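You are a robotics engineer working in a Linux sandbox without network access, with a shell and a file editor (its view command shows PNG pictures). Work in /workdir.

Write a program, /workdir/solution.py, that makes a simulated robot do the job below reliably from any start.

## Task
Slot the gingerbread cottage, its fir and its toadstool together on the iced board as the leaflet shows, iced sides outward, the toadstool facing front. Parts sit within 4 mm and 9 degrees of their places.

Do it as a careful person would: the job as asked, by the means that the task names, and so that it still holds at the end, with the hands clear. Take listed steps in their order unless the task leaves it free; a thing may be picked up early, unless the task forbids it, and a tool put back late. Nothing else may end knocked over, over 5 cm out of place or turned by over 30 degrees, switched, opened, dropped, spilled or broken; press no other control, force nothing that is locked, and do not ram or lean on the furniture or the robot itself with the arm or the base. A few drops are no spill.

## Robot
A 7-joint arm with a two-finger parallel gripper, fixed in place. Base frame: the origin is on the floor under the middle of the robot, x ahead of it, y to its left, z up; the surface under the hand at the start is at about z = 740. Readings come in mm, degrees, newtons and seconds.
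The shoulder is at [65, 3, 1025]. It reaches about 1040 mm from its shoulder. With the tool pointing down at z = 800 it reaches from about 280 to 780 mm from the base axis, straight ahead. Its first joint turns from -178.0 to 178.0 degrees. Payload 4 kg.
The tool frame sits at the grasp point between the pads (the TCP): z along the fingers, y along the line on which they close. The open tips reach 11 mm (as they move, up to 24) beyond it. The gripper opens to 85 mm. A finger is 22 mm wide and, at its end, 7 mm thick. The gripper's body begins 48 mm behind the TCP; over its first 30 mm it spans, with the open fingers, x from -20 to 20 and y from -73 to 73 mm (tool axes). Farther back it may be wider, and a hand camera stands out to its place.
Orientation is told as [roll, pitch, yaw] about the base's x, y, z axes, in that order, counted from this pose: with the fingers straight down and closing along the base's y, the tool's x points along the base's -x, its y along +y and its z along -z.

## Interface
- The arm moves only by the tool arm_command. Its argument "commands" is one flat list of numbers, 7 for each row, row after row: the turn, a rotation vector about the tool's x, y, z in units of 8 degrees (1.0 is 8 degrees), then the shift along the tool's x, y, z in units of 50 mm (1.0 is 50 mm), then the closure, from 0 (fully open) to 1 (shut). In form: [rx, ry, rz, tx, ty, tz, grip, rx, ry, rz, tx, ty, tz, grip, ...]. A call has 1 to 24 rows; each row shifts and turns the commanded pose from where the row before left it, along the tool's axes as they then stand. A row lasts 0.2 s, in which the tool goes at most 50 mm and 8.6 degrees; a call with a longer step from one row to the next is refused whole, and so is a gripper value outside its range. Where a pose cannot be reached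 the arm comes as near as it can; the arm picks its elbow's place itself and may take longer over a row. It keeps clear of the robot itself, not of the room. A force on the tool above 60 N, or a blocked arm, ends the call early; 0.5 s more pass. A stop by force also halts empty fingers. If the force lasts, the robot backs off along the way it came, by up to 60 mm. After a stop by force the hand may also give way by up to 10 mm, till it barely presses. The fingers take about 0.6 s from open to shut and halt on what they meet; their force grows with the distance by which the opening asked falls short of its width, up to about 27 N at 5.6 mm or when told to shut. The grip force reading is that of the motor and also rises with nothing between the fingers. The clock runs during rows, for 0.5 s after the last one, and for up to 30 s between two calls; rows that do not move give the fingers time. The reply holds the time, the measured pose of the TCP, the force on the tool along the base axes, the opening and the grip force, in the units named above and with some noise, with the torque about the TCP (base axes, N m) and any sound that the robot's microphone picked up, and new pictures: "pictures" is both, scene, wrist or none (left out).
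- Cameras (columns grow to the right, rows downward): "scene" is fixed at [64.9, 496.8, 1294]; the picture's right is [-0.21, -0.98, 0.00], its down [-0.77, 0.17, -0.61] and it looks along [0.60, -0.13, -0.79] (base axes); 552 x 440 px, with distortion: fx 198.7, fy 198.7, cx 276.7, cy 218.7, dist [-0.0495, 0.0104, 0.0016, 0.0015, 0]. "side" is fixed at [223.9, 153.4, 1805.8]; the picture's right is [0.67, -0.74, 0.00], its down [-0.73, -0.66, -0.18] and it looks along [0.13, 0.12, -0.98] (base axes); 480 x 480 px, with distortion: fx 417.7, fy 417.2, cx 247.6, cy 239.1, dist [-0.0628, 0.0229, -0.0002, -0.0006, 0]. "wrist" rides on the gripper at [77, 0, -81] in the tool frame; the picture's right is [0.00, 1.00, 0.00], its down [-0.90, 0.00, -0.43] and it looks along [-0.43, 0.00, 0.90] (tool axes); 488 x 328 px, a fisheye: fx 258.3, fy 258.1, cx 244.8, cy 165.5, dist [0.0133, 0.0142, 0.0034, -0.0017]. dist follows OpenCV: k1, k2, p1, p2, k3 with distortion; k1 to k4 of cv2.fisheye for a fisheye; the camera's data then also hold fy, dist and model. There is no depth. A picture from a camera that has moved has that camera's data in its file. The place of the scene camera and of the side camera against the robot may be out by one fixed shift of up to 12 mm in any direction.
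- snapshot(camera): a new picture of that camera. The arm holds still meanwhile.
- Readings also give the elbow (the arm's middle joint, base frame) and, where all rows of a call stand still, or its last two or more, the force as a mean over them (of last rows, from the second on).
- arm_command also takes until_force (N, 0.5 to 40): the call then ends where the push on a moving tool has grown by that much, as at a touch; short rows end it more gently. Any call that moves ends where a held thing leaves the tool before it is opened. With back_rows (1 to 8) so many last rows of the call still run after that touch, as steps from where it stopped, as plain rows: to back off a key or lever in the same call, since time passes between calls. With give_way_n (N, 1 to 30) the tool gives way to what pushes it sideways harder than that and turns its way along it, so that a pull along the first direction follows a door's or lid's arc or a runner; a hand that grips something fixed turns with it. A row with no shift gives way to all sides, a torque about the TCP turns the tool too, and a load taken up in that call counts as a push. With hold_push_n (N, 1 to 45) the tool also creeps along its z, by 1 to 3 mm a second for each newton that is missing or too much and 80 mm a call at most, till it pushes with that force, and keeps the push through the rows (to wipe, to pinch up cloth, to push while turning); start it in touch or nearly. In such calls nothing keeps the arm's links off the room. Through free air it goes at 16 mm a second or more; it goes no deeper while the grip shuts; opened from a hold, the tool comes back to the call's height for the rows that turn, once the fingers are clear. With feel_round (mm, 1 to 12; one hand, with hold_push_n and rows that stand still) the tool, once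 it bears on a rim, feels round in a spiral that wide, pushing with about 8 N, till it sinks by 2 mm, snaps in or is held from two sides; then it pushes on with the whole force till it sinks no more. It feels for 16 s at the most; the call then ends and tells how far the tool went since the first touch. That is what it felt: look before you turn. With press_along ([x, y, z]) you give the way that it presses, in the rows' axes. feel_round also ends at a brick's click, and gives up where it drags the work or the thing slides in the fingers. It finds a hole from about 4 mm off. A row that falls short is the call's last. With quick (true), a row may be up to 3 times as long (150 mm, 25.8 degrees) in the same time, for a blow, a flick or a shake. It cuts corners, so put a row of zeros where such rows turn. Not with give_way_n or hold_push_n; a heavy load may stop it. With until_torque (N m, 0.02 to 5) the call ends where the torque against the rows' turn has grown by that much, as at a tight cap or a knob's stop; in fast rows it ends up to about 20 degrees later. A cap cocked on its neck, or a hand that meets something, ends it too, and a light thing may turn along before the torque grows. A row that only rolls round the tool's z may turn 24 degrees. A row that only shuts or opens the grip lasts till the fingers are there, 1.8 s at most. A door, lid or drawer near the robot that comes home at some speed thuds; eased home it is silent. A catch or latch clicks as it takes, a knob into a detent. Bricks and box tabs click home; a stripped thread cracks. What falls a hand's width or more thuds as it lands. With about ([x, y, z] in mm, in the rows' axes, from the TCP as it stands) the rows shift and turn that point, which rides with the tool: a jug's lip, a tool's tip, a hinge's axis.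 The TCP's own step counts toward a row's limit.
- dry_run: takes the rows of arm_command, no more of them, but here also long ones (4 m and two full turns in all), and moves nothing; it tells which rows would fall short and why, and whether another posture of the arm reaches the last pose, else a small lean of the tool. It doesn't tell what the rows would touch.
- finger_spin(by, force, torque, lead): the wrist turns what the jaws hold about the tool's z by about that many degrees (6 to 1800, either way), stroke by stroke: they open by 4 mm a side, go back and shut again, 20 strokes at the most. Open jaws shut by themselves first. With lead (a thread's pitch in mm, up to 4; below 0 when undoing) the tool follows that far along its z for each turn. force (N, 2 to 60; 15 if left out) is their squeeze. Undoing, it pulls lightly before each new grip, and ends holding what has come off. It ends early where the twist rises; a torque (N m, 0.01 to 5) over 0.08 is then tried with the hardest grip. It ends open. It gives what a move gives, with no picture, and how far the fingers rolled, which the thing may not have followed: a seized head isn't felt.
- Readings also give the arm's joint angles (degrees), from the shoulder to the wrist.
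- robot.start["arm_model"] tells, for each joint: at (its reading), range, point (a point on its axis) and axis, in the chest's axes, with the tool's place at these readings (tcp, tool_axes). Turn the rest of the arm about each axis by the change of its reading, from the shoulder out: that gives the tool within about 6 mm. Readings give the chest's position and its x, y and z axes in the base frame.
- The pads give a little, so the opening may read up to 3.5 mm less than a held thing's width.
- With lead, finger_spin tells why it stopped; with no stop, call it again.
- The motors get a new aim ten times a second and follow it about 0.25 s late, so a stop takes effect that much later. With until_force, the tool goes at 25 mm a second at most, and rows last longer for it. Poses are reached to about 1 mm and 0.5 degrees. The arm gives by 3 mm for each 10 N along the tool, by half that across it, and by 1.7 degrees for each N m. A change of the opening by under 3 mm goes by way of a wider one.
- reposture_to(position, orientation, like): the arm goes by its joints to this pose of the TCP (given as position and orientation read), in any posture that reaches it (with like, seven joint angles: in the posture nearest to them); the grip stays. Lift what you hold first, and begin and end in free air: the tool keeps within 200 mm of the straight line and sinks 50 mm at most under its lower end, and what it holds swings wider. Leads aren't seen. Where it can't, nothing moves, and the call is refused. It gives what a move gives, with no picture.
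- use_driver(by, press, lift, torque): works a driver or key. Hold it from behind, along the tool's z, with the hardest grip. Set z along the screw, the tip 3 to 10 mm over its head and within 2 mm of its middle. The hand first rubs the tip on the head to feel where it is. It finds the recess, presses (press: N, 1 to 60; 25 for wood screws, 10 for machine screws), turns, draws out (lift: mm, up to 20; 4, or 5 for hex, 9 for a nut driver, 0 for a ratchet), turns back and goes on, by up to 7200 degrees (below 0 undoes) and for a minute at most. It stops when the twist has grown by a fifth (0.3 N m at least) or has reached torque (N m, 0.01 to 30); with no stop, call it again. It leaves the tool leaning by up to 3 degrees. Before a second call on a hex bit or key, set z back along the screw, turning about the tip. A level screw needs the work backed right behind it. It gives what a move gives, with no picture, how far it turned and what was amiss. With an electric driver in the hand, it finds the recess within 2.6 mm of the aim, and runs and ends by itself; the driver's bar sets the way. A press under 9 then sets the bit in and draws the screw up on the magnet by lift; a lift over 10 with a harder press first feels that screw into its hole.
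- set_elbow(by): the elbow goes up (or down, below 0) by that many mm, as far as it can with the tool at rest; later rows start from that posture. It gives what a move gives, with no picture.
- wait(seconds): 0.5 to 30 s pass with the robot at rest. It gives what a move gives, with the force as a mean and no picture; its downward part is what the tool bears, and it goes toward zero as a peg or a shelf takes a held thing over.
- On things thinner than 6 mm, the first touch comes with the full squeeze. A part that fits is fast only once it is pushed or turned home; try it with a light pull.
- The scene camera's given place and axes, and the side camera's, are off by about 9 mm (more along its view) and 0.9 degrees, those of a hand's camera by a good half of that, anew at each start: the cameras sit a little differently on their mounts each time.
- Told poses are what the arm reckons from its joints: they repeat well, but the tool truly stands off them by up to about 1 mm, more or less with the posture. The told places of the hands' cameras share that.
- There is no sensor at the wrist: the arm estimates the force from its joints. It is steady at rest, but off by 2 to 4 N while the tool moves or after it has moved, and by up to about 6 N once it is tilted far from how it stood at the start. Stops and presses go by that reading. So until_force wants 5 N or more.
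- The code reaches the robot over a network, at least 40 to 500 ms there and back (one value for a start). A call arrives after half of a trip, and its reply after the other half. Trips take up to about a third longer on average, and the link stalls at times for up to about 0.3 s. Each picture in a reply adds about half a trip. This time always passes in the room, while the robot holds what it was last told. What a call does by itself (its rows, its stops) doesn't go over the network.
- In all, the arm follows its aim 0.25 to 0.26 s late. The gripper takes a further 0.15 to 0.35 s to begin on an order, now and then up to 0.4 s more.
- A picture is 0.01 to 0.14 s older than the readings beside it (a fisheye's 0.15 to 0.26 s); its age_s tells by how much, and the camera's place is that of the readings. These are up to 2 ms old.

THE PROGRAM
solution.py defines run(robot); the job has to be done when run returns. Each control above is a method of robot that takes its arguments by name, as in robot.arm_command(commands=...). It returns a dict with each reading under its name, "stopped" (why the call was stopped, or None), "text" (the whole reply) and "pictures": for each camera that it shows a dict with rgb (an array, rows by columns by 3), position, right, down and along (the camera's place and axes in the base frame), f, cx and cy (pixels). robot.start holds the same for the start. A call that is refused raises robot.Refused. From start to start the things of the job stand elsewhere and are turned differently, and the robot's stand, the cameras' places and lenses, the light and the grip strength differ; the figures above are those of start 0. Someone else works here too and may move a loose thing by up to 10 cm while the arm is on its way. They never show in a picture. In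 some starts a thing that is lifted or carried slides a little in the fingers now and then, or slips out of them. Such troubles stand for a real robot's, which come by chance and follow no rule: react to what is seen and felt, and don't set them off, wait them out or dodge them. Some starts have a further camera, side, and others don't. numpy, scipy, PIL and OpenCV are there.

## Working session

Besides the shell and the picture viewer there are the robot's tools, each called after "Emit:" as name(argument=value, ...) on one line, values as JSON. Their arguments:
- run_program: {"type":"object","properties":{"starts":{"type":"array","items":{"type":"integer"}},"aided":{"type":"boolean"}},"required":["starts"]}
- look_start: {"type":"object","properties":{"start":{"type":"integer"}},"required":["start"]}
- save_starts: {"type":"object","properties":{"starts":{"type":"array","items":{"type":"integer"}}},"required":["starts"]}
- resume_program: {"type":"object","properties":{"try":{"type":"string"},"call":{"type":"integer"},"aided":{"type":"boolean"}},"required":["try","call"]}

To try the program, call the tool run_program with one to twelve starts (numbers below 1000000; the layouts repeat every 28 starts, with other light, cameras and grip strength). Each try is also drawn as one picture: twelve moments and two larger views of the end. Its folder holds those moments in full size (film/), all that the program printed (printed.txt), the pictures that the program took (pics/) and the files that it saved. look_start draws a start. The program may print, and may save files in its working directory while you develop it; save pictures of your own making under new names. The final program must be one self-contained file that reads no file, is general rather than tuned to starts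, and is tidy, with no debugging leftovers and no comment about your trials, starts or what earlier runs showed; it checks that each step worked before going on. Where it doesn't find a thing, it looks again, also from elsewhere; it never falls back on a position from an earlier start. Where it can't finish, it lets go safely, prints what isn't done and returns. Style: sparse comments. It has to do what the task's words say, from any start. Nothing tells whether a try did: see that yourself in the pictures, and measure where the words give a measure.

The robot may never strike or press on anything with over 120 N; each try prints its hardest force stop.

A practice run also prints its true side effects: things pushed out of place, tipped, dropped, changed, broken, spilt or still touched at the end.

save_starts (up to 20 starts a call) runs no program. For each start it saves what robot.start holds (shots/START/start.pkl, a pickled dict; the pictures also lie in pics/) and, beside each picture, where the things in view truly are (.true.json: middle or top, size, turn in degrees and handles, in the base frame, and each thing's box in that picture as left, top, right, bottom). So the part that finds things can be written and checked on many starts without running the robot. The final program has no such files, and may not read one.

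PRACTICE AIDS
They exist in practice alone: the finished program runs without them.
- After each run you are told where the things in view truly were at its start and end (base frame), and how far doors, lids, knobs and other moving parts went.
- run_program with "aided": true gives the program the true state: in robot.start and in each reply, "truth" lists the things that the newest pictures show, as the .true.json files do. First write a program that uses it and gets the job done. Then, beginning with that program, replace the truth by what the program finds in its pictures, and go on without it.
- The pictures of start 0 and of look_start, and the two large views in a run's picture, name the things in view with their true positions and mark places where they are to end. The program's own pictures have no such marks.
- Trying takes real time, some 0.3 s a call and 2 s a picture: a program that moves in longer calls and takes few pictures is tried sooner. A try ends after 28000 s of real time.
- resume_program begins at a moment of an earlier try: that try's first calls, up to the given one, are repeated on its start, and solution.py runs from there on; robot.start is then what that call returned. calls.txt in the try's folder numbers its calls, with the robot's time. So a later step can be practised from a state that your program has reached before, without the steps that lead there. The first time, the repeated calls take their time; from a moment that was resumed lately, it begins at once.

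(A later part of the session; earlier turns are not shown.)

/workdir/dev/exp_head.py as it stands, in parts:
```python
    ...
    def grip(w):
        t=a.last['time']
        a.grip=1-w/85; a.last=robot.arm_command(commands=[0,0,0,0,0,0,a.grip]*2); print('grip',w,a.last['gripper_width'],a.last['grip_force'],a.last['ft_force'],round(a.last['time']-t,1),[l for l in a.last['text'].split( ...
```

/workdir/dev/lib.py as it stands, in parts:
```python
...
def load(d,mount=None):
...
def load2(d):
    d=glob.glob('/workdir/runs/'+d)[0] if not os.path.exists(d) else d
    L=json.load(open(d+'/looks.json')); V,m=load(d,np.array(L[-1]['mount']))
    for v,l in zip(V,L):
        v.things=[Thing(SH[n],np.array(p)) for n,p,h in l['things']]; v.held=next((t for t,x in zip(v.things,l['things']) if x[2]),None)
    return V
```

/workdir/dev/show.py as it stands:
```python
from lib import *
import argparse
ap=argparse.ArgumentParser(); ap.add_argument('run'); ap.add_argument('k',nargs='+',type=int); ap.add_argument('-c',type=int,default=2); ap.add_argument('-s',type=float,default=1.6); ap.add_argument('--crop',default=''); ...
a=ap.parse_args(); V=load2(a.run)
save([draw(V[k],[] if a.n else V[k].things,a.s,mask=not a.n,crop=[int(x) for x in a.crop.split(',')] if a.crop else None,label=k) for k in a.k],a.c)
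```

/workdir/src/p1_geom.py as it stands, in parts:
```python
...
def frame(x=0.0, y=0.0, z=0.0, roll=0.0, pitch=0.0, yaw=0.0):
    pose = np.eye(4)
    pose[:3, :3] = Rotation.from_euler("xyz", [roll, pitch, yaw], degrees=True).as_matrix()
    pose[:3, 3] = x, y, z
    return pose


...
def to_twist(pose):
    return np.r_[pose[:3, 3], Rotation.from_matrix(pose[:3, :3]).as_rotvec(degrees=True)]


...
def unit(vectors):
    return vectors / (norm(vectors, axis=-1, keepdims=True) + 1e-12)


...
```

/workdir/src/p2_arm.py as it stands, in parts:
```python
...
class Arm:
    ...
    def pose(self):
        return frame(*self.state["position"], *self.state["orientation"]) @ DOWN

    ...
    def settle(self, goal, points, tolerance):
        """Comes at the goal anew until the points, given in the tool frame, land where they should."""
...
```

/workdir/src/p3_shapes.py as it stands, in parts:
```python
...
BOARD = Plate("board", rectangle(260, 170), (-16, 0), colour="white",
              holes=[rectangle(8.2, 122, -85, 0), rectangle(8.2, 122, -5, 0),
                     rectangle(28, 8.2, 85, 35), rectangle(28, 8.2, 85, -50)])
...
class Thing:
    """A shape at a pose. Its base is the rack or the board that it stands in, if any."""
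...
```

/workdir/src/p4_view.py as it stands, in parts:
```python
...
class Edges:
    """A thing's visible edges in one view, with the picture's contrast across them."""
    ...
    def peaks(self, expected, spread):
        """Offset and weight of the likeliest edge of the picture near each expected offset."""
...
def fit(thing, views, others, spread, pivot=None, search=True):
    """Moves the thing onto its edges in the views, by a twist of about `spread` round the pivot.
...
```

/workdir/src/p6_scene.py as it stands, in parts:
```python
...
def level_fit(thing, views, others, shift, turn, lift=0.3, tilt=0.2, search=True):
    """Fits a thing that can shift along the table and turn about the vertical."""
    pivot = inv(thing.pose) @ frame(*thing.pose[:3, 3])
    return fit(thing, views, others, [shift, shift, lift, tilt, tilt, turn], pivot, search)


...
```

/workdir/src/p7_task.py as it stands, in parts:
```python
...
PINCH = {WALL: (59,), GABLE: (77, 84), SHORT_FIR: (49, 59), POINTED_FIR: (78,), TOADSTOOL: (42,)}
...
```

```bash
cd /workdir/dev && cat > t_win.py <<'E'
from lib import *
def windows():
  for d in sorted(glob.glob('../runs/028*')):
    for e in json.load(open(d+'/pecks.json')):
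        g=np.array(e['board'])@np.array(e['place']); grip=np.array(e['grip']); seat=g@grip
        ty=seat[:3,1]@g[:3,2]; rad=unit(seat[:2,3]-[65,3])@seat[:2,1]
        pts=[]
        for a,S,A,B,df in e['res']:
            ya,yb=[(inv(g)@np.array(P)@inv(grip))[2,3]*ty for P in (A,B)]
            pts.append((a,S,ya,yb,df))
        pts=np.array(sorted(pts)); free=pts[pts[:,1]<1.0]
        e.update(d=d,ty=ty,rad=rad,pts=pts,pad=inv(grip)[1,3],r=norm(seat[:2,3]-[65,3]),centre=free[:,0].mean() if len(free) else np.nan,n=len(free),drift=np.mean(free[:,3]-free[:,0]),seat=seat,g=g)
        yield e
if __name__=='__main__':
  for e in windows():
        print(e['d'][-7:],'%-5s'%e['name'][:5],e['mode'],'F%.1f ty%+.0f rad%+.1f r%3.0f pad%+.2f c%+.2f n%d dr%+.2f|'%(e['force'],e['ty'],e['rad'],e['r'],e['pad'],e['centre'],e['n'],e['drift']),' '*int(5*round((e['pts'][0,0]+1.5)/.3))+' '.join('%4.1f'%p[1] for p in e['pts']))
E
python t_win.py; grep -l Traceback ../runs/028*/out.txt; grep -h -A12 Traceback ../runs/028*/out.txt | tail -5
```

```text
start19 wall  0.4 F2.4 ty-1 rad-1.0 r524 pad-0.04 c-0.00 n9 dr+0.05|  0.4 -0.1  0.0  1.4 -0.1 -0.7 -0.1  2.3  0.2  0.3  0.2
start19 wall  1.2 F2.5 ty-1 rad-1.0 r524 pad-0.04 c+0.45 n4 dr-0.15|                 1.9  2.1 -0.5 -0.8 -0.2 -0.3  1.9  1.5
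start19 short 0.4 F2.8 ty-1 rad-0.1 r351 pad-0.07 c-0.26 n7 dr-0.23| -0.0  0.3  1.4 -1.4 -0.5  0.2 -0.3  2.0  1.2  1.4 -0.3
start19 short 1.2 F2.0 ty-1 rad-0.1 r351 pad-0.07 c-0.11 n8 dr+0.15|  0.1 -0.3 -0.3 -0.3  0.4  1.3  1.2  1.1  1.0  0.7  0.8
start19 toads 0.4 F2.6 ty-1 rad-0.3 r367 pad-0.07 c-0.00 n11 dr+0.01| -0.6 -1.0 -0.5 -0.3  0.1  0.4  0.6 -0.2 -0.2  0.2 -0.8
start19 toads 1.2 F1.8 ty-1 rad-0.3 r367 pad-0.07 c+0.11 n8 dr-0.00| -0.2  1.0  1.0  1.6 -0.4 -0.1 -0.3 -0.1  1.2  0.7  0.5
_start4 wall  0.4 F3.5 ty-1 rad-0.1 r602 pad-0.26 c-0.15 n4 dr-0.01|       1.6  2.6 -0.2 -0.7 -0.1 -0.2  2.6  1.7
_start4 wall  1.2 F3.9 ty-1 rad-0.1 r603 pad-0.26 c+0.30 n3 dr-0.36|                 3.3  3.4 -0.6 -0.4 -0.5  3.1  2.6
_start4 short 0.4 F3.5 ty-1 rad+1.0 r651 pad-0.27 c-0.60 n3 dr+0.07|  2.0  2.6 -0.8 -1.0 -0.5  2.4  2.5  2.3
_start4 short 1.2 F3.9 ty-1 rad+1.0 r651 pad-0.27 c-0.30 n7 dr+0.28|  3.1 -1.2 -0.5 -0.7 -0.3 -0.1 -1.0  0.5  3.4  3.0
_start4 toads 0.4 F3.5 ty+1 rad-1.0 r567 pad-0.27 c+0.11 n8 dr-0.20| -0.2  1.0  1.1  0.9 -0.1  0.1  0.1 -1.2  0.8  1.2  0.5
_start4 toads 1.2 F3.3 ty+1 rad-1.0 r568 pad-0.27 c+0.45 n4 dr-0.27|                 2.9  3.8 -0.2  0.0 -0.3 -0.4  2.4  2.3
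start59 wall  0.4 F4.7 ty+1 rad-0.2 r474 pad+0.17 c+0.00 n3 dr+0.01|            1.8  1.9  0.4 -1.1 -0.6  1.4  1.8
start59 wall  1.2 F5.0 ty+1 rad-0.2 r474 pad+0.02 c-0.30 n3 dr-0.23|       2.0  1.8 -0.2 -0.3 -1.1  2.3  1.9
start59 short 0.4 F4.1 ty+1 rad+0.9 r500 pad+0.02 c-0.75 n4 dr-0.08|  1.5 -0.8 -0.6 -0.5 -1.0  2.6  1.7  1.8
start59 short 1.2 F4.2 ty+1 rad+0.9 r500 pad+0.02 c-0.75 n6 dr+0.22|  0.1  0.3 -1.0 -0.3 -0.4  0.1  2.5  2.5
start59 toads 0.4 F3.6 ty+1 rad+0.9 r574 pad+0.02 c-0.45 n6 dr-0.07|  1.1 -0.7 -0.9 -0.8 -0.3 -0.3  0.1  1.5  1.6
start59 toads 1.2 F3.8 ty+1 rad+0.9 r574 pad+0.02 c-0.60 n3 dr+0.22|  4.0  3.9 -0.3 -0.7 -0.3  4.0  3.5  3.6
start74 wall  0.4 F2.8 ty-1 rad+1.0 r355 pad+0.34 c-0.55 n6 dr-0.32|  0.8  0.4  1.7 -0.2 -0.4 -0.9  0.5  1.9  1.6
start74 wall  1.2 F4.1 ty-1 rad+1.0 r356 pad+0.37 c+0.00 n3 dr-0.17|            1.9  3.0 -0.1 -0.2 -0.6  3.3  2.5
start74 short 0.4 F3.1 ty+1 rad-0.1 r529 pad+0.34 c+0.45 n6 dr+0.02|            2.1  2.7 -0.0 -0.7 -0.0 -0.7 -0.7 -0.9  1.2
start74 short 1.2 F4.0 ty+1 rad-0.1 r529 pad+0.34 c-0.40 n3 dr+0.20|  2.6  2.5 -0.2 -0.4  2.8  3.2 -0.2  2.8  2.4
start74 toads 0.4 F3.2 ty+1 rad+0.0 r525 pad+0.34 c-0.30 n3 dr+0.13|       1.9  1.4 -1.2 -0.2  0.3  2.0  1.8
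start74 toads 1.2 F3.8 ty+1 rad+0.0 r525 pad+0.34 c+0.00 n5 dr+0.17|       2.9  3.1 -0.9 -0.2 -0.7 -0.9 -0.1  3.3  2.9
start78 wall  0.4 F2.5 ty+1 rad+1.0 r669 pad+0.23 c-0.30 n5 dr+0.07|  2.3  2.1 -0.5 -0.9  0.2 -0.1  0.8  1.6  1.7
start78 wall  1.2 F1.7 ty+1 rad+1.0 r669 pad+0.27 c+0.52 n4 dr-0.04|                 2.0  3.1 -0.9  0.1 -0.3  2.1  0.8  1.2
start78 short 0.4 F2.1 ty-1 rad+0.2 r505 pad+0.32 c-0.00 n11 dr+0.18|  0.2  0.8  0.5  0.7 -0.1  1.0 -0.5 -0.4 -0.2  0.3 -0.3
start78 short 1.2 F1.9 ty-1 rad+0.2 r505 pad+0.32 c+0.75 n6 dr-0.02|                 2.0  2.1 -0.8 -0.4  0.3  0.3 -0.5 -0.1
start78 toads 0.4 F2.1 ty-1 rad-0.0 r499 pad+0.32 c+0.15 n8 dr+0.25|  0.2  0.5  1.1  0.6  1.5  2.6 -0.3 -0.8 -0.4  0.4  1.0
start78 toads 1.2 F2.2 ty-1 rad-0.0 r498 pad+0.32 c+0.00 n9 dr-0.02|  0.7  0.4  0.3  0.4  1.3 -0.1  1.1  0.0 -0.5 -0.7  0.3
_start8 wall  0.4 F2.8 ty-1 rad-0.5 r453 pad+0.07 c+0.09 n10 dr+0.04|  0.2  0.2  1.5 -0.2  0.2 -0.1  0.3  0.6 -0.9  0.7  0.1
_start8 wall  1.2 F2.3 ty-1 rad-0.5 r453 pad+0.07 c+0.66 n5 dr+0.02|                 1.9  1.5 -0.8 -0.7 -0.7 -1.0  1.4  0.3
_start8 short 0.4 F2.6 ty-1 rad+1.0 r441 pad+0.11 c-0.00 n11 dr-0.02|  0.0 -0.0 -0.8 -0.7 -0.6  0.3  0.6 -0.1 -0.0 -0.2  0.0
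_start8 short 1.2 F2.1 ty-1 rad+1.0 r441 pad+0.11 c-0.10 n9 dr+0.17|  0.2  0.1 -0.6  0.2 -0.3  1.3 -0.5 -0.3  1.6  0.4  0.5
_start8 toads 0.4 F1.8 ty-1 rad+1.0 r356 pad+0.11 c-0.00 n11 dr-0.28|  0.3  1.0 -0.1 -0.7 -0.1  0.2 -0.9 -0.3  0.6  0.9 -0.2
_start8 toads 1.2 F2.2 ty-1 rad+1.0 r357 pad+0.11 c-0.13 n9 dr+0.20|  0.4 -0.6 -0.5 -0.8 -0.1  0.2  1.7  0.9  1.1  0.7  0.4
start86 wall  0.4 F2.2 ty+1 rad-0.5 r552 pad-0.11 c+0.22 n8 dr-0.00|  0.6  0.5  1.4  1.2  1.3 -0.7  0.2 -0.3 -0.4  0.0 -0.7
start86 wall  1.2 F2.4 ty+1 rad-0.5 r552 pad-0.09 c-0.00 n11 dr+0.00|  0.2 -0.3 -0.4 -0.5 -1.1  0.0  0.5 -1.2 -0.2 -0.6 -0.5
start86 short 0.4 F1.7 ty+1 rad+0.7 r622 pad-0.06 c-0.00 n10 dr+0.01|  0.2 -1.5 -1.4  0.3 -0.3  1.6  0.5  1.0  0.5  0.5 -0.8
start86 short 1.2 F2.3 ty+1 rad+0.7 r622 pad-0.06 c+0.00 n8 dr-0.03| -0.2  1.0  0.1 -0.3  0.3 -0.6  1.0  0.5  1.3 -0.4  0.0
start86 toads 0.4 F2.4 ty+1 rad+0.8 r687 pad-0.06 c-0.30 n9 dr+0.01|  0.2 -0.0  0.2  0.3  0.6  0.3 -0.1  0.8  1.0  1.1  1.1
start86 toads 1.2 F2.3 ty+1 rad+0.8 r687 pad-0.06 c-0.00 n11 dr-0.05|  0.1 -0.1 -0.3 -0.1 -0.8 -0.9 -0.1  0.7  0.1 -0.1 -0.1
start89 wall  0.4 F3.9 ty-1 rad+0.8 r416 pad-0.94 c-0.60 n1 dr-0.41|       1.8  1.6 -1.0  1.8  2.5  1.8  2.4
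start89 wall  1.2 F5.1 ty-1 rad+0.8 r416 pad-0.84 c-0.60 n3 dr+0.07|  3.0  3.1 -0.4 -0.4  0.1  4.0  3.4  3.5
start89 short 0.4 F3.8 ty+1 rad-0.4 r581 pad-0.83 c-0.45 n4 dr-0.01|  3.4  3.0 -1.0 -0.7 -0.7  0.4  3.4  2.9
start89 short 1.2 F4.1 ty+1 rad-0.4 r581 pad-0.83 c+0.30 n7 dr+0.02|       3.7  4.1  0.2 -0.1 -0.2  0.3 -0.3 -1.1 -0.1  3.5
start89 toads 0.4 F2.7 ty+1 rad-0.3 r549 pad-0.83 c-0.60 n5 dr-0.11|  2.0 -1.3 -0.7 -0.5 -0.1 -0.3  2.7  2.8
start89 toads 1.2 F4.4 ty+1 rad-0.3 r550 pad-0.83 c-0.15 n4 dr+0.00|       3.4  2.9 -0.6 -0.6 -0.6 -0.6  3.8  3.4
```

```bash
cd /workdir/dev && export OMP_NUM_THREADS=1 && cat > t_win2.py <<'E'
from t_win import *
W=list(windows()); cur=None
def centre(e):
    p=e['pts']; best=(-9,0,0)
    for i in range(len(p)):
        for j in range(i+1,min(i+8,len(p)+1)):
            s=np.sum(0.45-np.clip(p[i:j,1],-0.2,1.4))
            if s>best[0]: best=s,i,j
    _,i,j=best
    return p[i:j,0].mean(), (p[i:j,2].mean()+p[i:j,3].mean())/2, j-i
if __name__=='__main__':
  for a,b in zip(W[::2],W[1::2]):
    if min(a['force'],b['force'])<2.4 and a['name']!='wall': continue
    if cur!=a['d']: cur=a['d']; V=load2(cur)
    ref=a['g']; ty=a['ty']; y=lambda board:(inv(ref)@board@np.array(a['place']))[2,3]*ty
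    print(a['d'][-7:],a['name'],'rad %.1f ty %.0f'%(a['rad'],ty))
    for e in (a,b):
        c,m,n=centre(e); o=y(np.array(e['board'])); est=[]
        for v in V[e['first']:e['first']+5]:
            t=Thing(BOARD,np.array(e['board'])); level_fit(t,[v],v.things[1:],1.5,.7,.4,.15)
            u=Thing(BOARD,np.array(e['board'])); level_fit(u,[v],v.things[1:],1.5,.7,1.5,.6)
            est.append('%+.2f/%+.2f'%(y(t.pose),y(u.pose)))
        print('   F%.1f used %+.2f  window cmd %+.2f meas %+.2f n%d |'%(e['force'],o,o+c,o+m,n),*est, 'pics',e['first'])
E
python t_win2.py
```

```text
start19 wall rad -1.0 ty -1
   F2.4 used +0.00  window cmd -0.60 meas -0.65 n7 | +0.01/+0.03 +0.05/+0.06 -0.00/+0.00 -0.00/-0.00 +0.16/+0.16 pics 31
   F2.5 used +0.07  window cmd +0.52 meas +0.46 n4 | +0.06/+0.08 +0.09/+0.11 +0.31/+0.32 +0.06/+0.06 +0.25/+0.26 pics 44
_start4 wall rad -0.1 ty -1
   F3.5 used -0.00  window cmd -0.15 meas -0.14 n4 | -0.20/-0.22 -0.29/-0.30 -0.21/-0.19 -0.01/-0.01 -0.09/-0.09 pics 37
   F3.9 used -0.37  window cmd -0.07 meas -0.27 n3 | -0.34/-0.33 -0.32/-0.32 -0.12/-0.11 -0.37/-0.37 -0.79/-0.81 pics 44
_start4 short fir rad 1.0 ty -1
   F3.5 used -0.00  window cmd -0.60 meas -0.59 n3 | +0.03/+0.02 +0.07/+0.06 -0.01/-0.06 -0.00/-0.01 +0.16/+0.20 pics 56
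   F3.9 used -0.02  window cmd -0.47 meas -0.33 n6 | -0.09/-0.07 +0.09/+0.10 +0.04/+0.03 -0.03/-0.02 +0.11/+0.10 pics 63
_start4 toadstool rad -1.0 ty 1
   F3.5 used +0.00  window cmd +0.15 meas +0.10 n4 | -0.45/-0.44 -0.00/-0.02 -0.24/-0.23 -0.00/+0.02 +0.08/+0.04 pics 75
   F3.3 used -0.27  window cmd +0.18 meas -0.01 n4 | -0.08/-0.07 -0.10/-0.08 +0.04/+0.02 -0.29/-0.31 -0.16/-0.14 pics 82
start59 wall rad -0.2 ty 1
   F4.7 used +0.00  window cmd +0.00 meas +0.01 n3 | -0.17/-0.17 +0.07/+0.09 -0.05/-0.06 +0.00/+0.01 -0.26/-0.16 pics 25
   F5.0 used -0.03  window cmd -0.33 meas -0.46 n3 | -0.03/-0.03 +0.06/+0.06 +0.12/+0.11 -0.03/-0.03 -0.14/-0.13 pics 32
start59 short fir rad 0.9 ty 1
   F4.1 used -0.00  window cmd -0.75 meas -0.83 n4 | -0.19/-0.19 +0.03/+0.01 +0.06/+0.05 +0.00/+0.00 +0.17/+0.14 pics 44
   F4.2 used -0.18  window cmd -0.93 meas -0.87 n6 | -0.17/-0.18 -0.11/-0.18 -0.02/-0.03 -0.19/-0.24 -0.54/-0.55 pics 51
start59 toadstool rad 0.9 ty 1
   F3.6 used +0.00  window cmd -0.45 meas -0.48 n6 | -0.12/-0.14 -0.20/-0.23 +0.18/+0.18 +0.00/-0.00 -0.10/-0.12 pics 66
   F3.8 used -0.05  window cmd -0.65 meas -0.57 n3 | -0.29/-0.28 -0.22/-0.22 -0.14/-0.16 -0.03/-0.02 +0.11/+0.09 pics 73
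start74 wall rad 1.0 ty -1
   F2.8 used +0.00  window cmd -0.30 meas -0.51 n3 | -0.11/-0.13 +0.26/+0.25 +0.28/+0.29 +0.02/+0.04 -0.10/-0.11 pics 25
   F4.1 used +0.16  window cmd +0.16 meas +0.04 n3 | +0.02/+0.02 +0.10/+0.11 +0.13/+0.16 +0.17/+0.17 -0.00/+0.01 pics 32
start74 short fir rad -0.1 ty 1
   F3.1 used +0.00  window cmd +0.45 meas +0.46 n6 | -0.07/-0.06 -0.01/+0.01 +0.02/+0.01 -0.01/+0.01 -0.14/-0.08 pics 44
   F4.0 used -0.01  window cmd -0.76 meas -0.73 n2 | +0.05/+0.04 +0.13/+0.16 -0.12/-0.07 -0.01/-0.01 -0.19/-0.14 pics 51
start74 toadstool rad 0.0 ty 1
   F3.2 used +0.00  window cmd -0.30 meas -0.17 n3 | -0.34/-0.33 +0.06/+0.04 -0.05/-0.06 +0.04/+0.09 -0.14/-0.14 pics 63
   F3.8 used -0.16  window cmd -0.16 meas -0.07 n5 | -0.43/-0.42 -0.08/-0.06 -0.27/-0.29 -0.15/-0.14 +0.22/+0.21 pics 70
start78 wall rad 1.0 ty 1
   F2.5 used -0.00  window cmd -0.45 meas -0.40 n4 | -0.01/-0.01 +0.08/+0.09 -0.17/-0.16 -0.01/-0.01 +0.20/+0.20 pics 31
   F1.7 used +0.08  window cmd +0.38 meas +0.35 n3 | -0.09/-0.08 +0.05/+0.04 -0.02/-0.04 +0.08/+0.08 -0.03/-0.05 pics 44
_start8 wall rad -0.5 ty -1
   F2.8 used +0.00  window cmd +0.15 meas +0.15 n6 | -0.68/-0.68 -0.39/-0.38 -0.20/-0.21 +0.01/+0.00 -0.24/-0.24 pics 31
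   F2.3 used -0.15  window cmd +0.30 meas +0.36 n4 | -0.39/-0.40 -0.25/-0.25 -0.24/-0.23 -0.15/-0.15 -0.18/-0.16 pics 38
start86 wall rad -0.5 ty 1
   F2.2 used -0.00  window cmd +0.75 meas +0.80 n6 | -0.33/-0.33 -0.14/-0.14 +0.05/+0.06 +0.01/+0.01 -0.19/-0.18 pics 37
   F2.4 used +0.10  window cmd -0.20 meas -0.16 n7 | +0.05/+0.06 -0.24/-0.25 -0.19/-0.18 +0.10/+0.09 +0.07/+0.09 pics 50
start89 wall rad 0.8 ty -1
   F3.9 used +0.00  window cmd -0.60 meas -0.79 n1 | +0.02/+0.01 -0.29/-0.30 -0.06/-0.07 -0.00/-0.01 +0.14/+0.13 pics 25
   F5.1 used -0.15  window cmd -0.75 meas -0.67 n3 | -0.25/-0.26 +0.03/+0.02 -0.03/-0.05 -0.14/-0.14 +0.21/+0.17 pics 32
start89 short fir rad -0.4 ty 1
   F3.8 used -0.00  window cmd -0.45 meas -0.41 n4 | +0.24/+0.18 +0.40/+0.34 +0.10/+0.09 +0.00/+0.01 +0.24/+0.19 pics 44
   F4.1 used -0.00  window cmd +0.30 meas +0.33 n7 | +0.15/+0.11 +0.01/-0.02 +0.06/+0.06 -0.02/+0.01 +0.34/+0.34 pics 51
start89 toadstool rad -0.3 ty 1
   F2.7 used -0.00  window cmd -0.60 meas -0.68 n5 | -0.31/-0.31 -0.16/-0.17 -0.21/-0.26 -0.03/-0.06 -0.24/-0.27 pics 63
   F4.4 used -0.21  window cmd -0.36 meas -0.34 n4 | -0.12/-0.12 -0.08/-0.09 -0.36/-0.38 -0.23/-0.25 -0.26/-0.28 pics 70
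```

```bash
cd /workdir/dev && export OMP_NUM_THREADS=1 && cat > t_win3.py <<'E'
from t_win2 import *
for a,b in zip(W[::2],W[1::2]):
    if min(a['force'],b['force'])<2.6: continue
    if cur!=a['d']: cur=a['d']; V=load2(cur)
    ref=a['g']; ty=a['ty']; y=lambda board:(inv(ref)@board@np.array(a['place']))[2,3]*ty
    ys=[]
    for e in (a,b):
        for v in V[e['first']:e['first']+5]:
            t=Thing(BOARD,np.array(e['board'])); level_fit(t,[v],v.things[1:],1.5,.7,.4,.15); ys.append(y(t.pose))
    print(a['d'][-7:],a['name'],'rad %.1f ty %.0f pad %.2f'%(a['rad'],ty,a['pad']))
    for e in (a,b):
        c,m,n=centre(e); o=y(np.array(e['board'])); est=[]; grip=np.array(e['grip'])
        for v in V[e['first']-1:e['first']+5]:
            p0=v.tool@inv(grip); t=Thing(v.held.shape,p0); pads=grip@frame(z=14)
            mt=fit(t,[v],[x for x in v.things if x is not v.held],[1,.7,.7,1,.5,.3],pads)
            tw=to_twist(inv(p0@pads)@t.pose@pads)
            est.append('%+.2f(%+.1f,%+.1f)'%((inv(p0)@t.pose)[2,3]*ty,tw[1],tw[3]))
        print('   foot off by %+.2f n%d |'%(np.mean(ys)-o-m,n),*est, 'pics',e['first'])
E
python t_win3.py; python show.py 028_start74 44 45 51 52 -c 4 -s 5 --crop 214,130,274,320 -n
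```

```text
_start4 wall rad -0.1 ty -1 pad -0.26
   foot off by -0.13 n4 | +0.06(-0.0,-0.1) +0.23(-0.0,-0.2) +0.19(-0.0,-0.2) +0.19(-0.0,-0.2) +0.22(-0.0,-0.2) -0.14(-0.0,+0.1) pics 37
   foot off by -0.00 n3 | -0.12(+0.1,+0.2) -0.17(+0.0,+0.2) -0.19(+0.0,+0.2) -0.21(-0.0,+0.2) -0.22(-0.0,+0.2) +0.17(-0.1,-0.2) pics 44
_start4 short fir rad 1.0 ty -1 pad -0.27
   foot off by +0.63 n3 | +0.75(+0.3,-0.5) +0.20(+0.1,-0.1) +0.24(+0.1,-0.1) +0.24(+0.1,-0.1) +0.23(+0.1,-0.1) +0.18(+0.1,-0.0) pics 56
   foot off by +0.37 n6 | +0.16(+0.2,-0.0) +0.14(+0.1,-0.1) +0.16(+0.2,+0.0) +0.16(+0.2,-0.0) +0.16(+0.1,-0.0) +0.11(+0.2,+0.0) pics 63
_start4 toadstool rad -1.0 ty 1 pad -0.27
   foot off by -0.22 n4 | +0.23(+0.1,-0.2) +0.28(+0.1,-0.2) +0.27(+0.2,-0.1) +0.25(+0.1,-0.2) +0.43(+0.1,-0.4) -0.07(+0.1,+0.2) pics 75
   foot off by -0.10 n4 | -0.31(+0.1,+0.5) -0.29(+0.1,+0.6) -0.27(+0.1,+0.5) -0.31(+0.1,+0.5) -0.16(+0.1,+0.4) +0.05(+0.0,-0.1) pics 82
start59 wall rad -0.2 ty 1 pad 0.17
   foot off by -0.05 n3 | +0.14(+0.1,-0.1) +0.31(+0.1,-0.2) -0.40(-0.4,-0.0) +0.02(-0.1,-0.2) +0.03(-0.1,-0.2) -0.14(+0.2,+0.3) pics 25
   foot off by +0.41 n3 | -0.14(+0.2,+0.4) -0.07(+0.3,+0.3) +0.04(-0.1,-0.1) +0.08(-0.1,-0.2) +0.72(+0.2,-0.5) -0.07(+0.3,+0.4) pics 32
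start59 short fir rad 0.9 ty 1 pad 0.02
   foot off by +0.74 n4 | +0.78(+0.1,-0.7) +0.28(+0.2,-0.1) +0.27(+0.2,-0.1) +0.27(+0.2,-0.1) -0.22(-0.1,+0.2) +0.28(+0.2,-0.1) pics 44
   foot off by +0.78 n6 | +0.29(+0.2,-0.1) +0.33(+0.2,-0.2) +0.29(+0.2,-0.1) +0.26(+0.2,-0.1) +0.28(+0.2,-0.1) +0.32(+0.2,-0.1) pics 51
start59 toadstool rad 0.9 ty 1 pad 0.02
   foot off by +0.40 n6 | -0.06(-0.1,-0.0) -0.05(-0.1,-0.0) -0.05(-0.0,+0.0) -0.01(+0.0,+0.0) -0.08(-0.0,+0.1) +0.48(+0.3,-0.3) pics 66
   foot off by +0.49 n3 | +0.56(+0.4,-0.3) +0.58(+0.3,-0.3) +0.55(+0.4,-0.3) +0.53(+0.4,-0.2) +0.11(+0.2,+0.2) +0.30(+0.2,-0.1) pics 73
start74 wall rad 1.0 ty -1 pad 0.34
   foot off by +0.59 n3 | +0.13(+0.0,-0.1) +0.17(-0.0,-0.2) +0.20(-0.0,-0.2) +0.18(-0.0,-0.2) +0.09(-0.0,-0.1) +0.41(-0.0,-0.4) pics 25
   foot off by +0.04 n3 | +0.21(-0.0,-0.2) +0.24(-0.1,-0.3) +0.21(-0.0,-0.2) +0.17(-0.0,-0.2) +0.18(-0.0,-0.2) -0.08(+0.0,+0.1) pics 32
start74 short fir rad -0.1 ty 1 pad 0.34
   foot off by -0.49 n6 | +0.34(+0.6,+0.2) +0.21(-0.0,-0.2) +0.20(-0.1,-0.3) +0.16(-0.1,-0.2) +0.20(-0.1,-0.3) -0.55(+0.0,+0.6) pics 44
   foot off by +0.70 n2 | -0.82(+0.0,+0.8) -0.61(+0.1,+0.7) -0.83(+0.0,+0.8) -0.52(-0.0,+0.5) -0.65(+0.0,+0.7) -0.43(-0.0,+0.4) pics 51
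start74 toadstool rad 0.0 ty 1 pad 0.34
   foot off by +0.05 n3 | +0.15(+0.1,-0.0) -0.16(+0.2,+0.5) -0.18(+0.1,+0.4) -0.19(+0.1,+0.4) -0.17(+0.1,+0.4) -0.18(+0.1,+0.4) pics 63
   foot off by -0.04 n5 | -0.21(+0.2,+0.5) -0.14(+0.2,+0.5) -0.23(+0.2,+0.5) -0.21(+0.2,+0.5) -0.20(+0.2,+0.5) -0.20(+0.1,+0.5) pics 70
start89 wall rad 0.8 ty -1 pad -0.94
   foot off by +0.75 n1 | +0.73(+0.2,-0.5) +0.60(+0.1,-0.5) +0.55(+0.1,-0.5) +0.45(+0.0,-0.4) -0.21(-0.1,+0.1) +0.42(+0.2,-0.2) pics 25
   foot off by +0.64 n3 | +0.17(+0.1,-0.1) +0.18(+0.1,-0.1) +0.15(+0.1,-0.1) +0.12(+0.1,-0.1) +0.14(+0.1,-0.0) +0.15(+0.2,+0.0) pics 32
start89 short fir rad -0.4 ty 1 pad -0.83
   foot off by +0.56 n4 | +1.05(+0.5,-0.6) +0.31(+0.1,-0.3) +0.13(+0.0,-0.1) +0.12(+0.0,-0.1) +0.09(+0.0,-0.1) -0.04(+0.1,+0.1) pics 44
   foot off by -0.18 n7 | -0.08(+0.0,+0.1) +0.12(+0.1,-0.0) -0.12(+0.0,+0.2) -0.09(+0.0,+0.1) -0.15(-0.0,+0.1) -0.24(-0.0,+0.2) pics 51
start89 toadstool rad -0.3 ty 1 pad -0.83
   foot off by +0.48 n5 | +0.34(+0.1,-0.4) +0.35(+0.2,-0.1) +0.28(+0.2,-0.1) +0.25(+0.1,-0.1) -0.33(-0.1,+0.3) +0.39(+0.2,-0.3) pics 63
   foot off by +0.14 n4 | +0.24(+0.2,-0.1) +0.35(+0.3,-0.1) +0.23(+0.2,-0.1) +0.26(+0.2,-0.0) +0.27(+0.2,-0.1) +0.32(+0.2,-0.1) pics 70
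```

View /tmp/m.png

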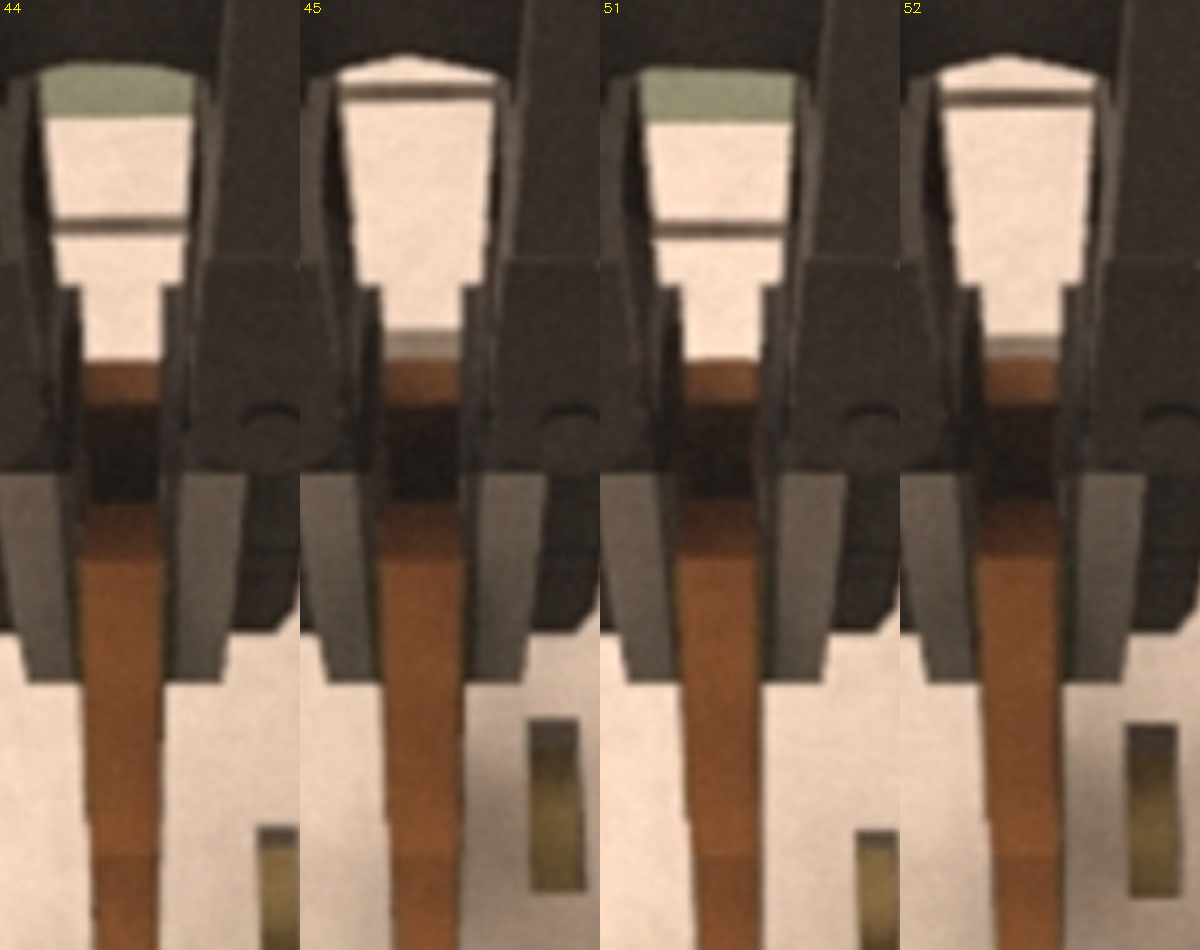

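```bash
cd /workdir/dev && export OMP_NUM_THREADS=1; python show.py 026_start77 140 141 142 146 147 148 152 153 -c 8 -s 4 --crop 224,140,264,310
```

```text
(no output)
```

View /tmp/m.png

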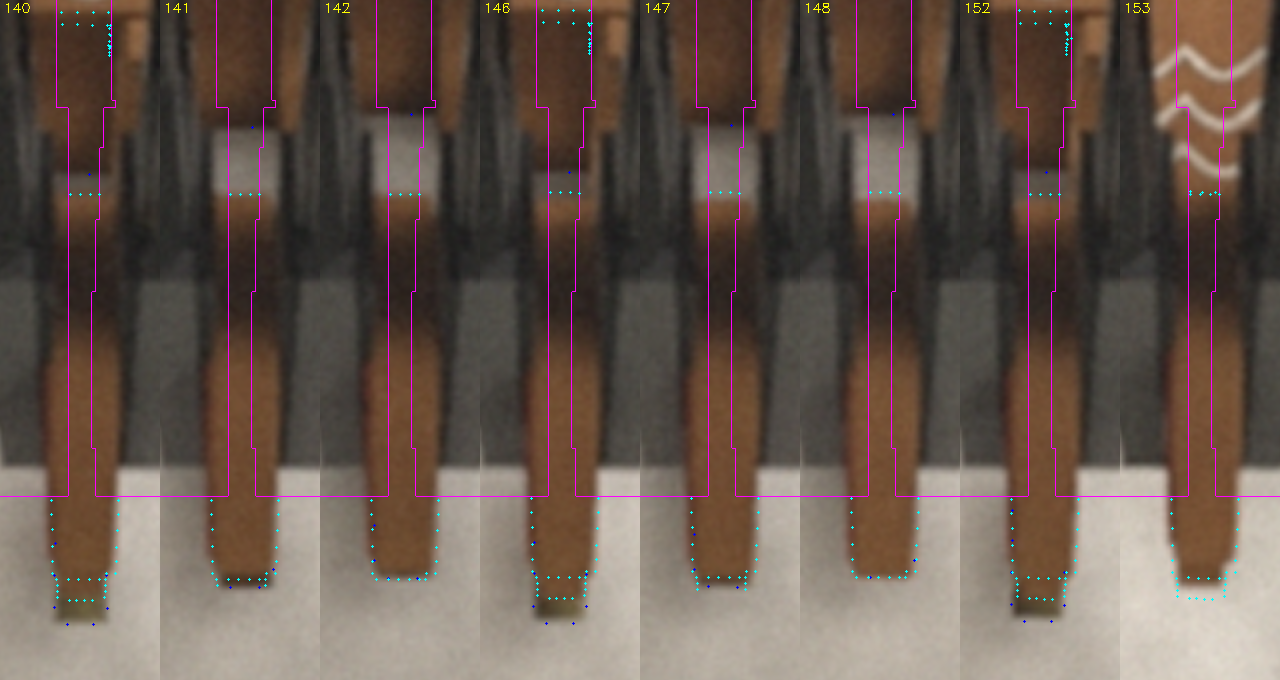

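```bash
cd /workdir/dev && export OMP_NUM_THREADS=1 && cat > t_slid3.py <<'E'
from lib import *
import re
def stayed(view,before,shift=0):
    earlier=copy.copy(view); earlier.rgb=before.rgb
    b,a=(Edges(view.held,each,view.things,6) for each in (earlier,view))
    offsets,weights=b.peaks(np.zeros(len(b.local)),1.5)
    again,found=a.peaks(offsets,1.0)
    weights=weights**2*(abs(b.local[:,2])<3)*(abs(offsets)<2.5)+1e-6
    return np.average((abs(again-offsets)<1.5)&(found>0.15),weights=weights),weights.sum()
def cases(runs):
  for d in sum((sorted(glob.glob('../runs/'+r+'*')) for r in runs),[]):
    t=open(d+'/out.txt').read(); V=None
    for m in re.finditer(r'pic (\d+) call \d+\]\n *base board.*\n *settle.*\n((?:.*(?:resistance|pic|stayed).*\n)*)(.*)',t):
        V=V or load2(d); k=int(m[1]); n=m[2].count('stayed')
        if V[k].held and V[k].held.shape in PINCH and n: yield d,V,k,n,'BLOCKED' in m[3],re.findall(r'stayed (\S+)',m[2])
if __name__=='__main__':
  import collections; R=collections.defaultdict(list)
  for d,V,k,n,bl,old in cases(['020','022','026']):
    R[V[k].held.shape.name,bl].append(('%s:%d '%(d[8:].replace('start',''),k) if bl else '')+'/'.join('%.0f'%(100*stayed(V[k+i+1],V[k])[0]) for i in range(n))+'(%.0f)'%stayed(V[k+n],V[k])[1])
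  for k in sorted(R): print(k,', '.join(R[k]))
E
python t_slid3.py
```

```text
('gable', False) 100/100(13), 94/94(12), 99/99(14), 100/100(16), 100/100(14), 100/99(13), 73/73(8), 99/99(6), 100/90(13), 100/100(12), 93/94(15), 100/100(15), 100/100(15), 100/100(14), 100/89(9), 100/100(8)
('pointed fir', False) 100/100(9), 97/98(7), 100/97(7), 100/100(8), 100/100(6), 99/99(9), 97/100(10), 99/99(6)
('short fir', False) 100/100(7), 100/100(10), 100/99(9), 100/100(10), 100/100(7), 100/100(11), 95/100(10), 100/100(8)
('short fir', True) 026_68:131 43(10), 026_84:97 9(8), 026_84:102 15(7), 026_86:94 16(11), 026_86:99 22(11), 026_86:104 27(10)
('toadstool', False) 100/100(2), 100/100(2), 99/100(3), 99/39(2), 81/100(3), 100/100(3), 95/90(3), 81/81(3)
('toadstool', True) 026_77:140 100/96(2), 026_77:146 87/98(2), 026_84:131 100/100(3), 026_84:137 100/80(4), 026_87:124 100/84(2)
('wall', False) 95/93(18), 100/93(20), 73/70(14), 94/97(14), 100/100(18), 100/85(18), 61/28(12), 92/100(10), 62/75(16), 77/100(15), 99/100(16), 100/100(17), 100/100(22), 100/100(22), 79/67(13), 70/70(13)
```

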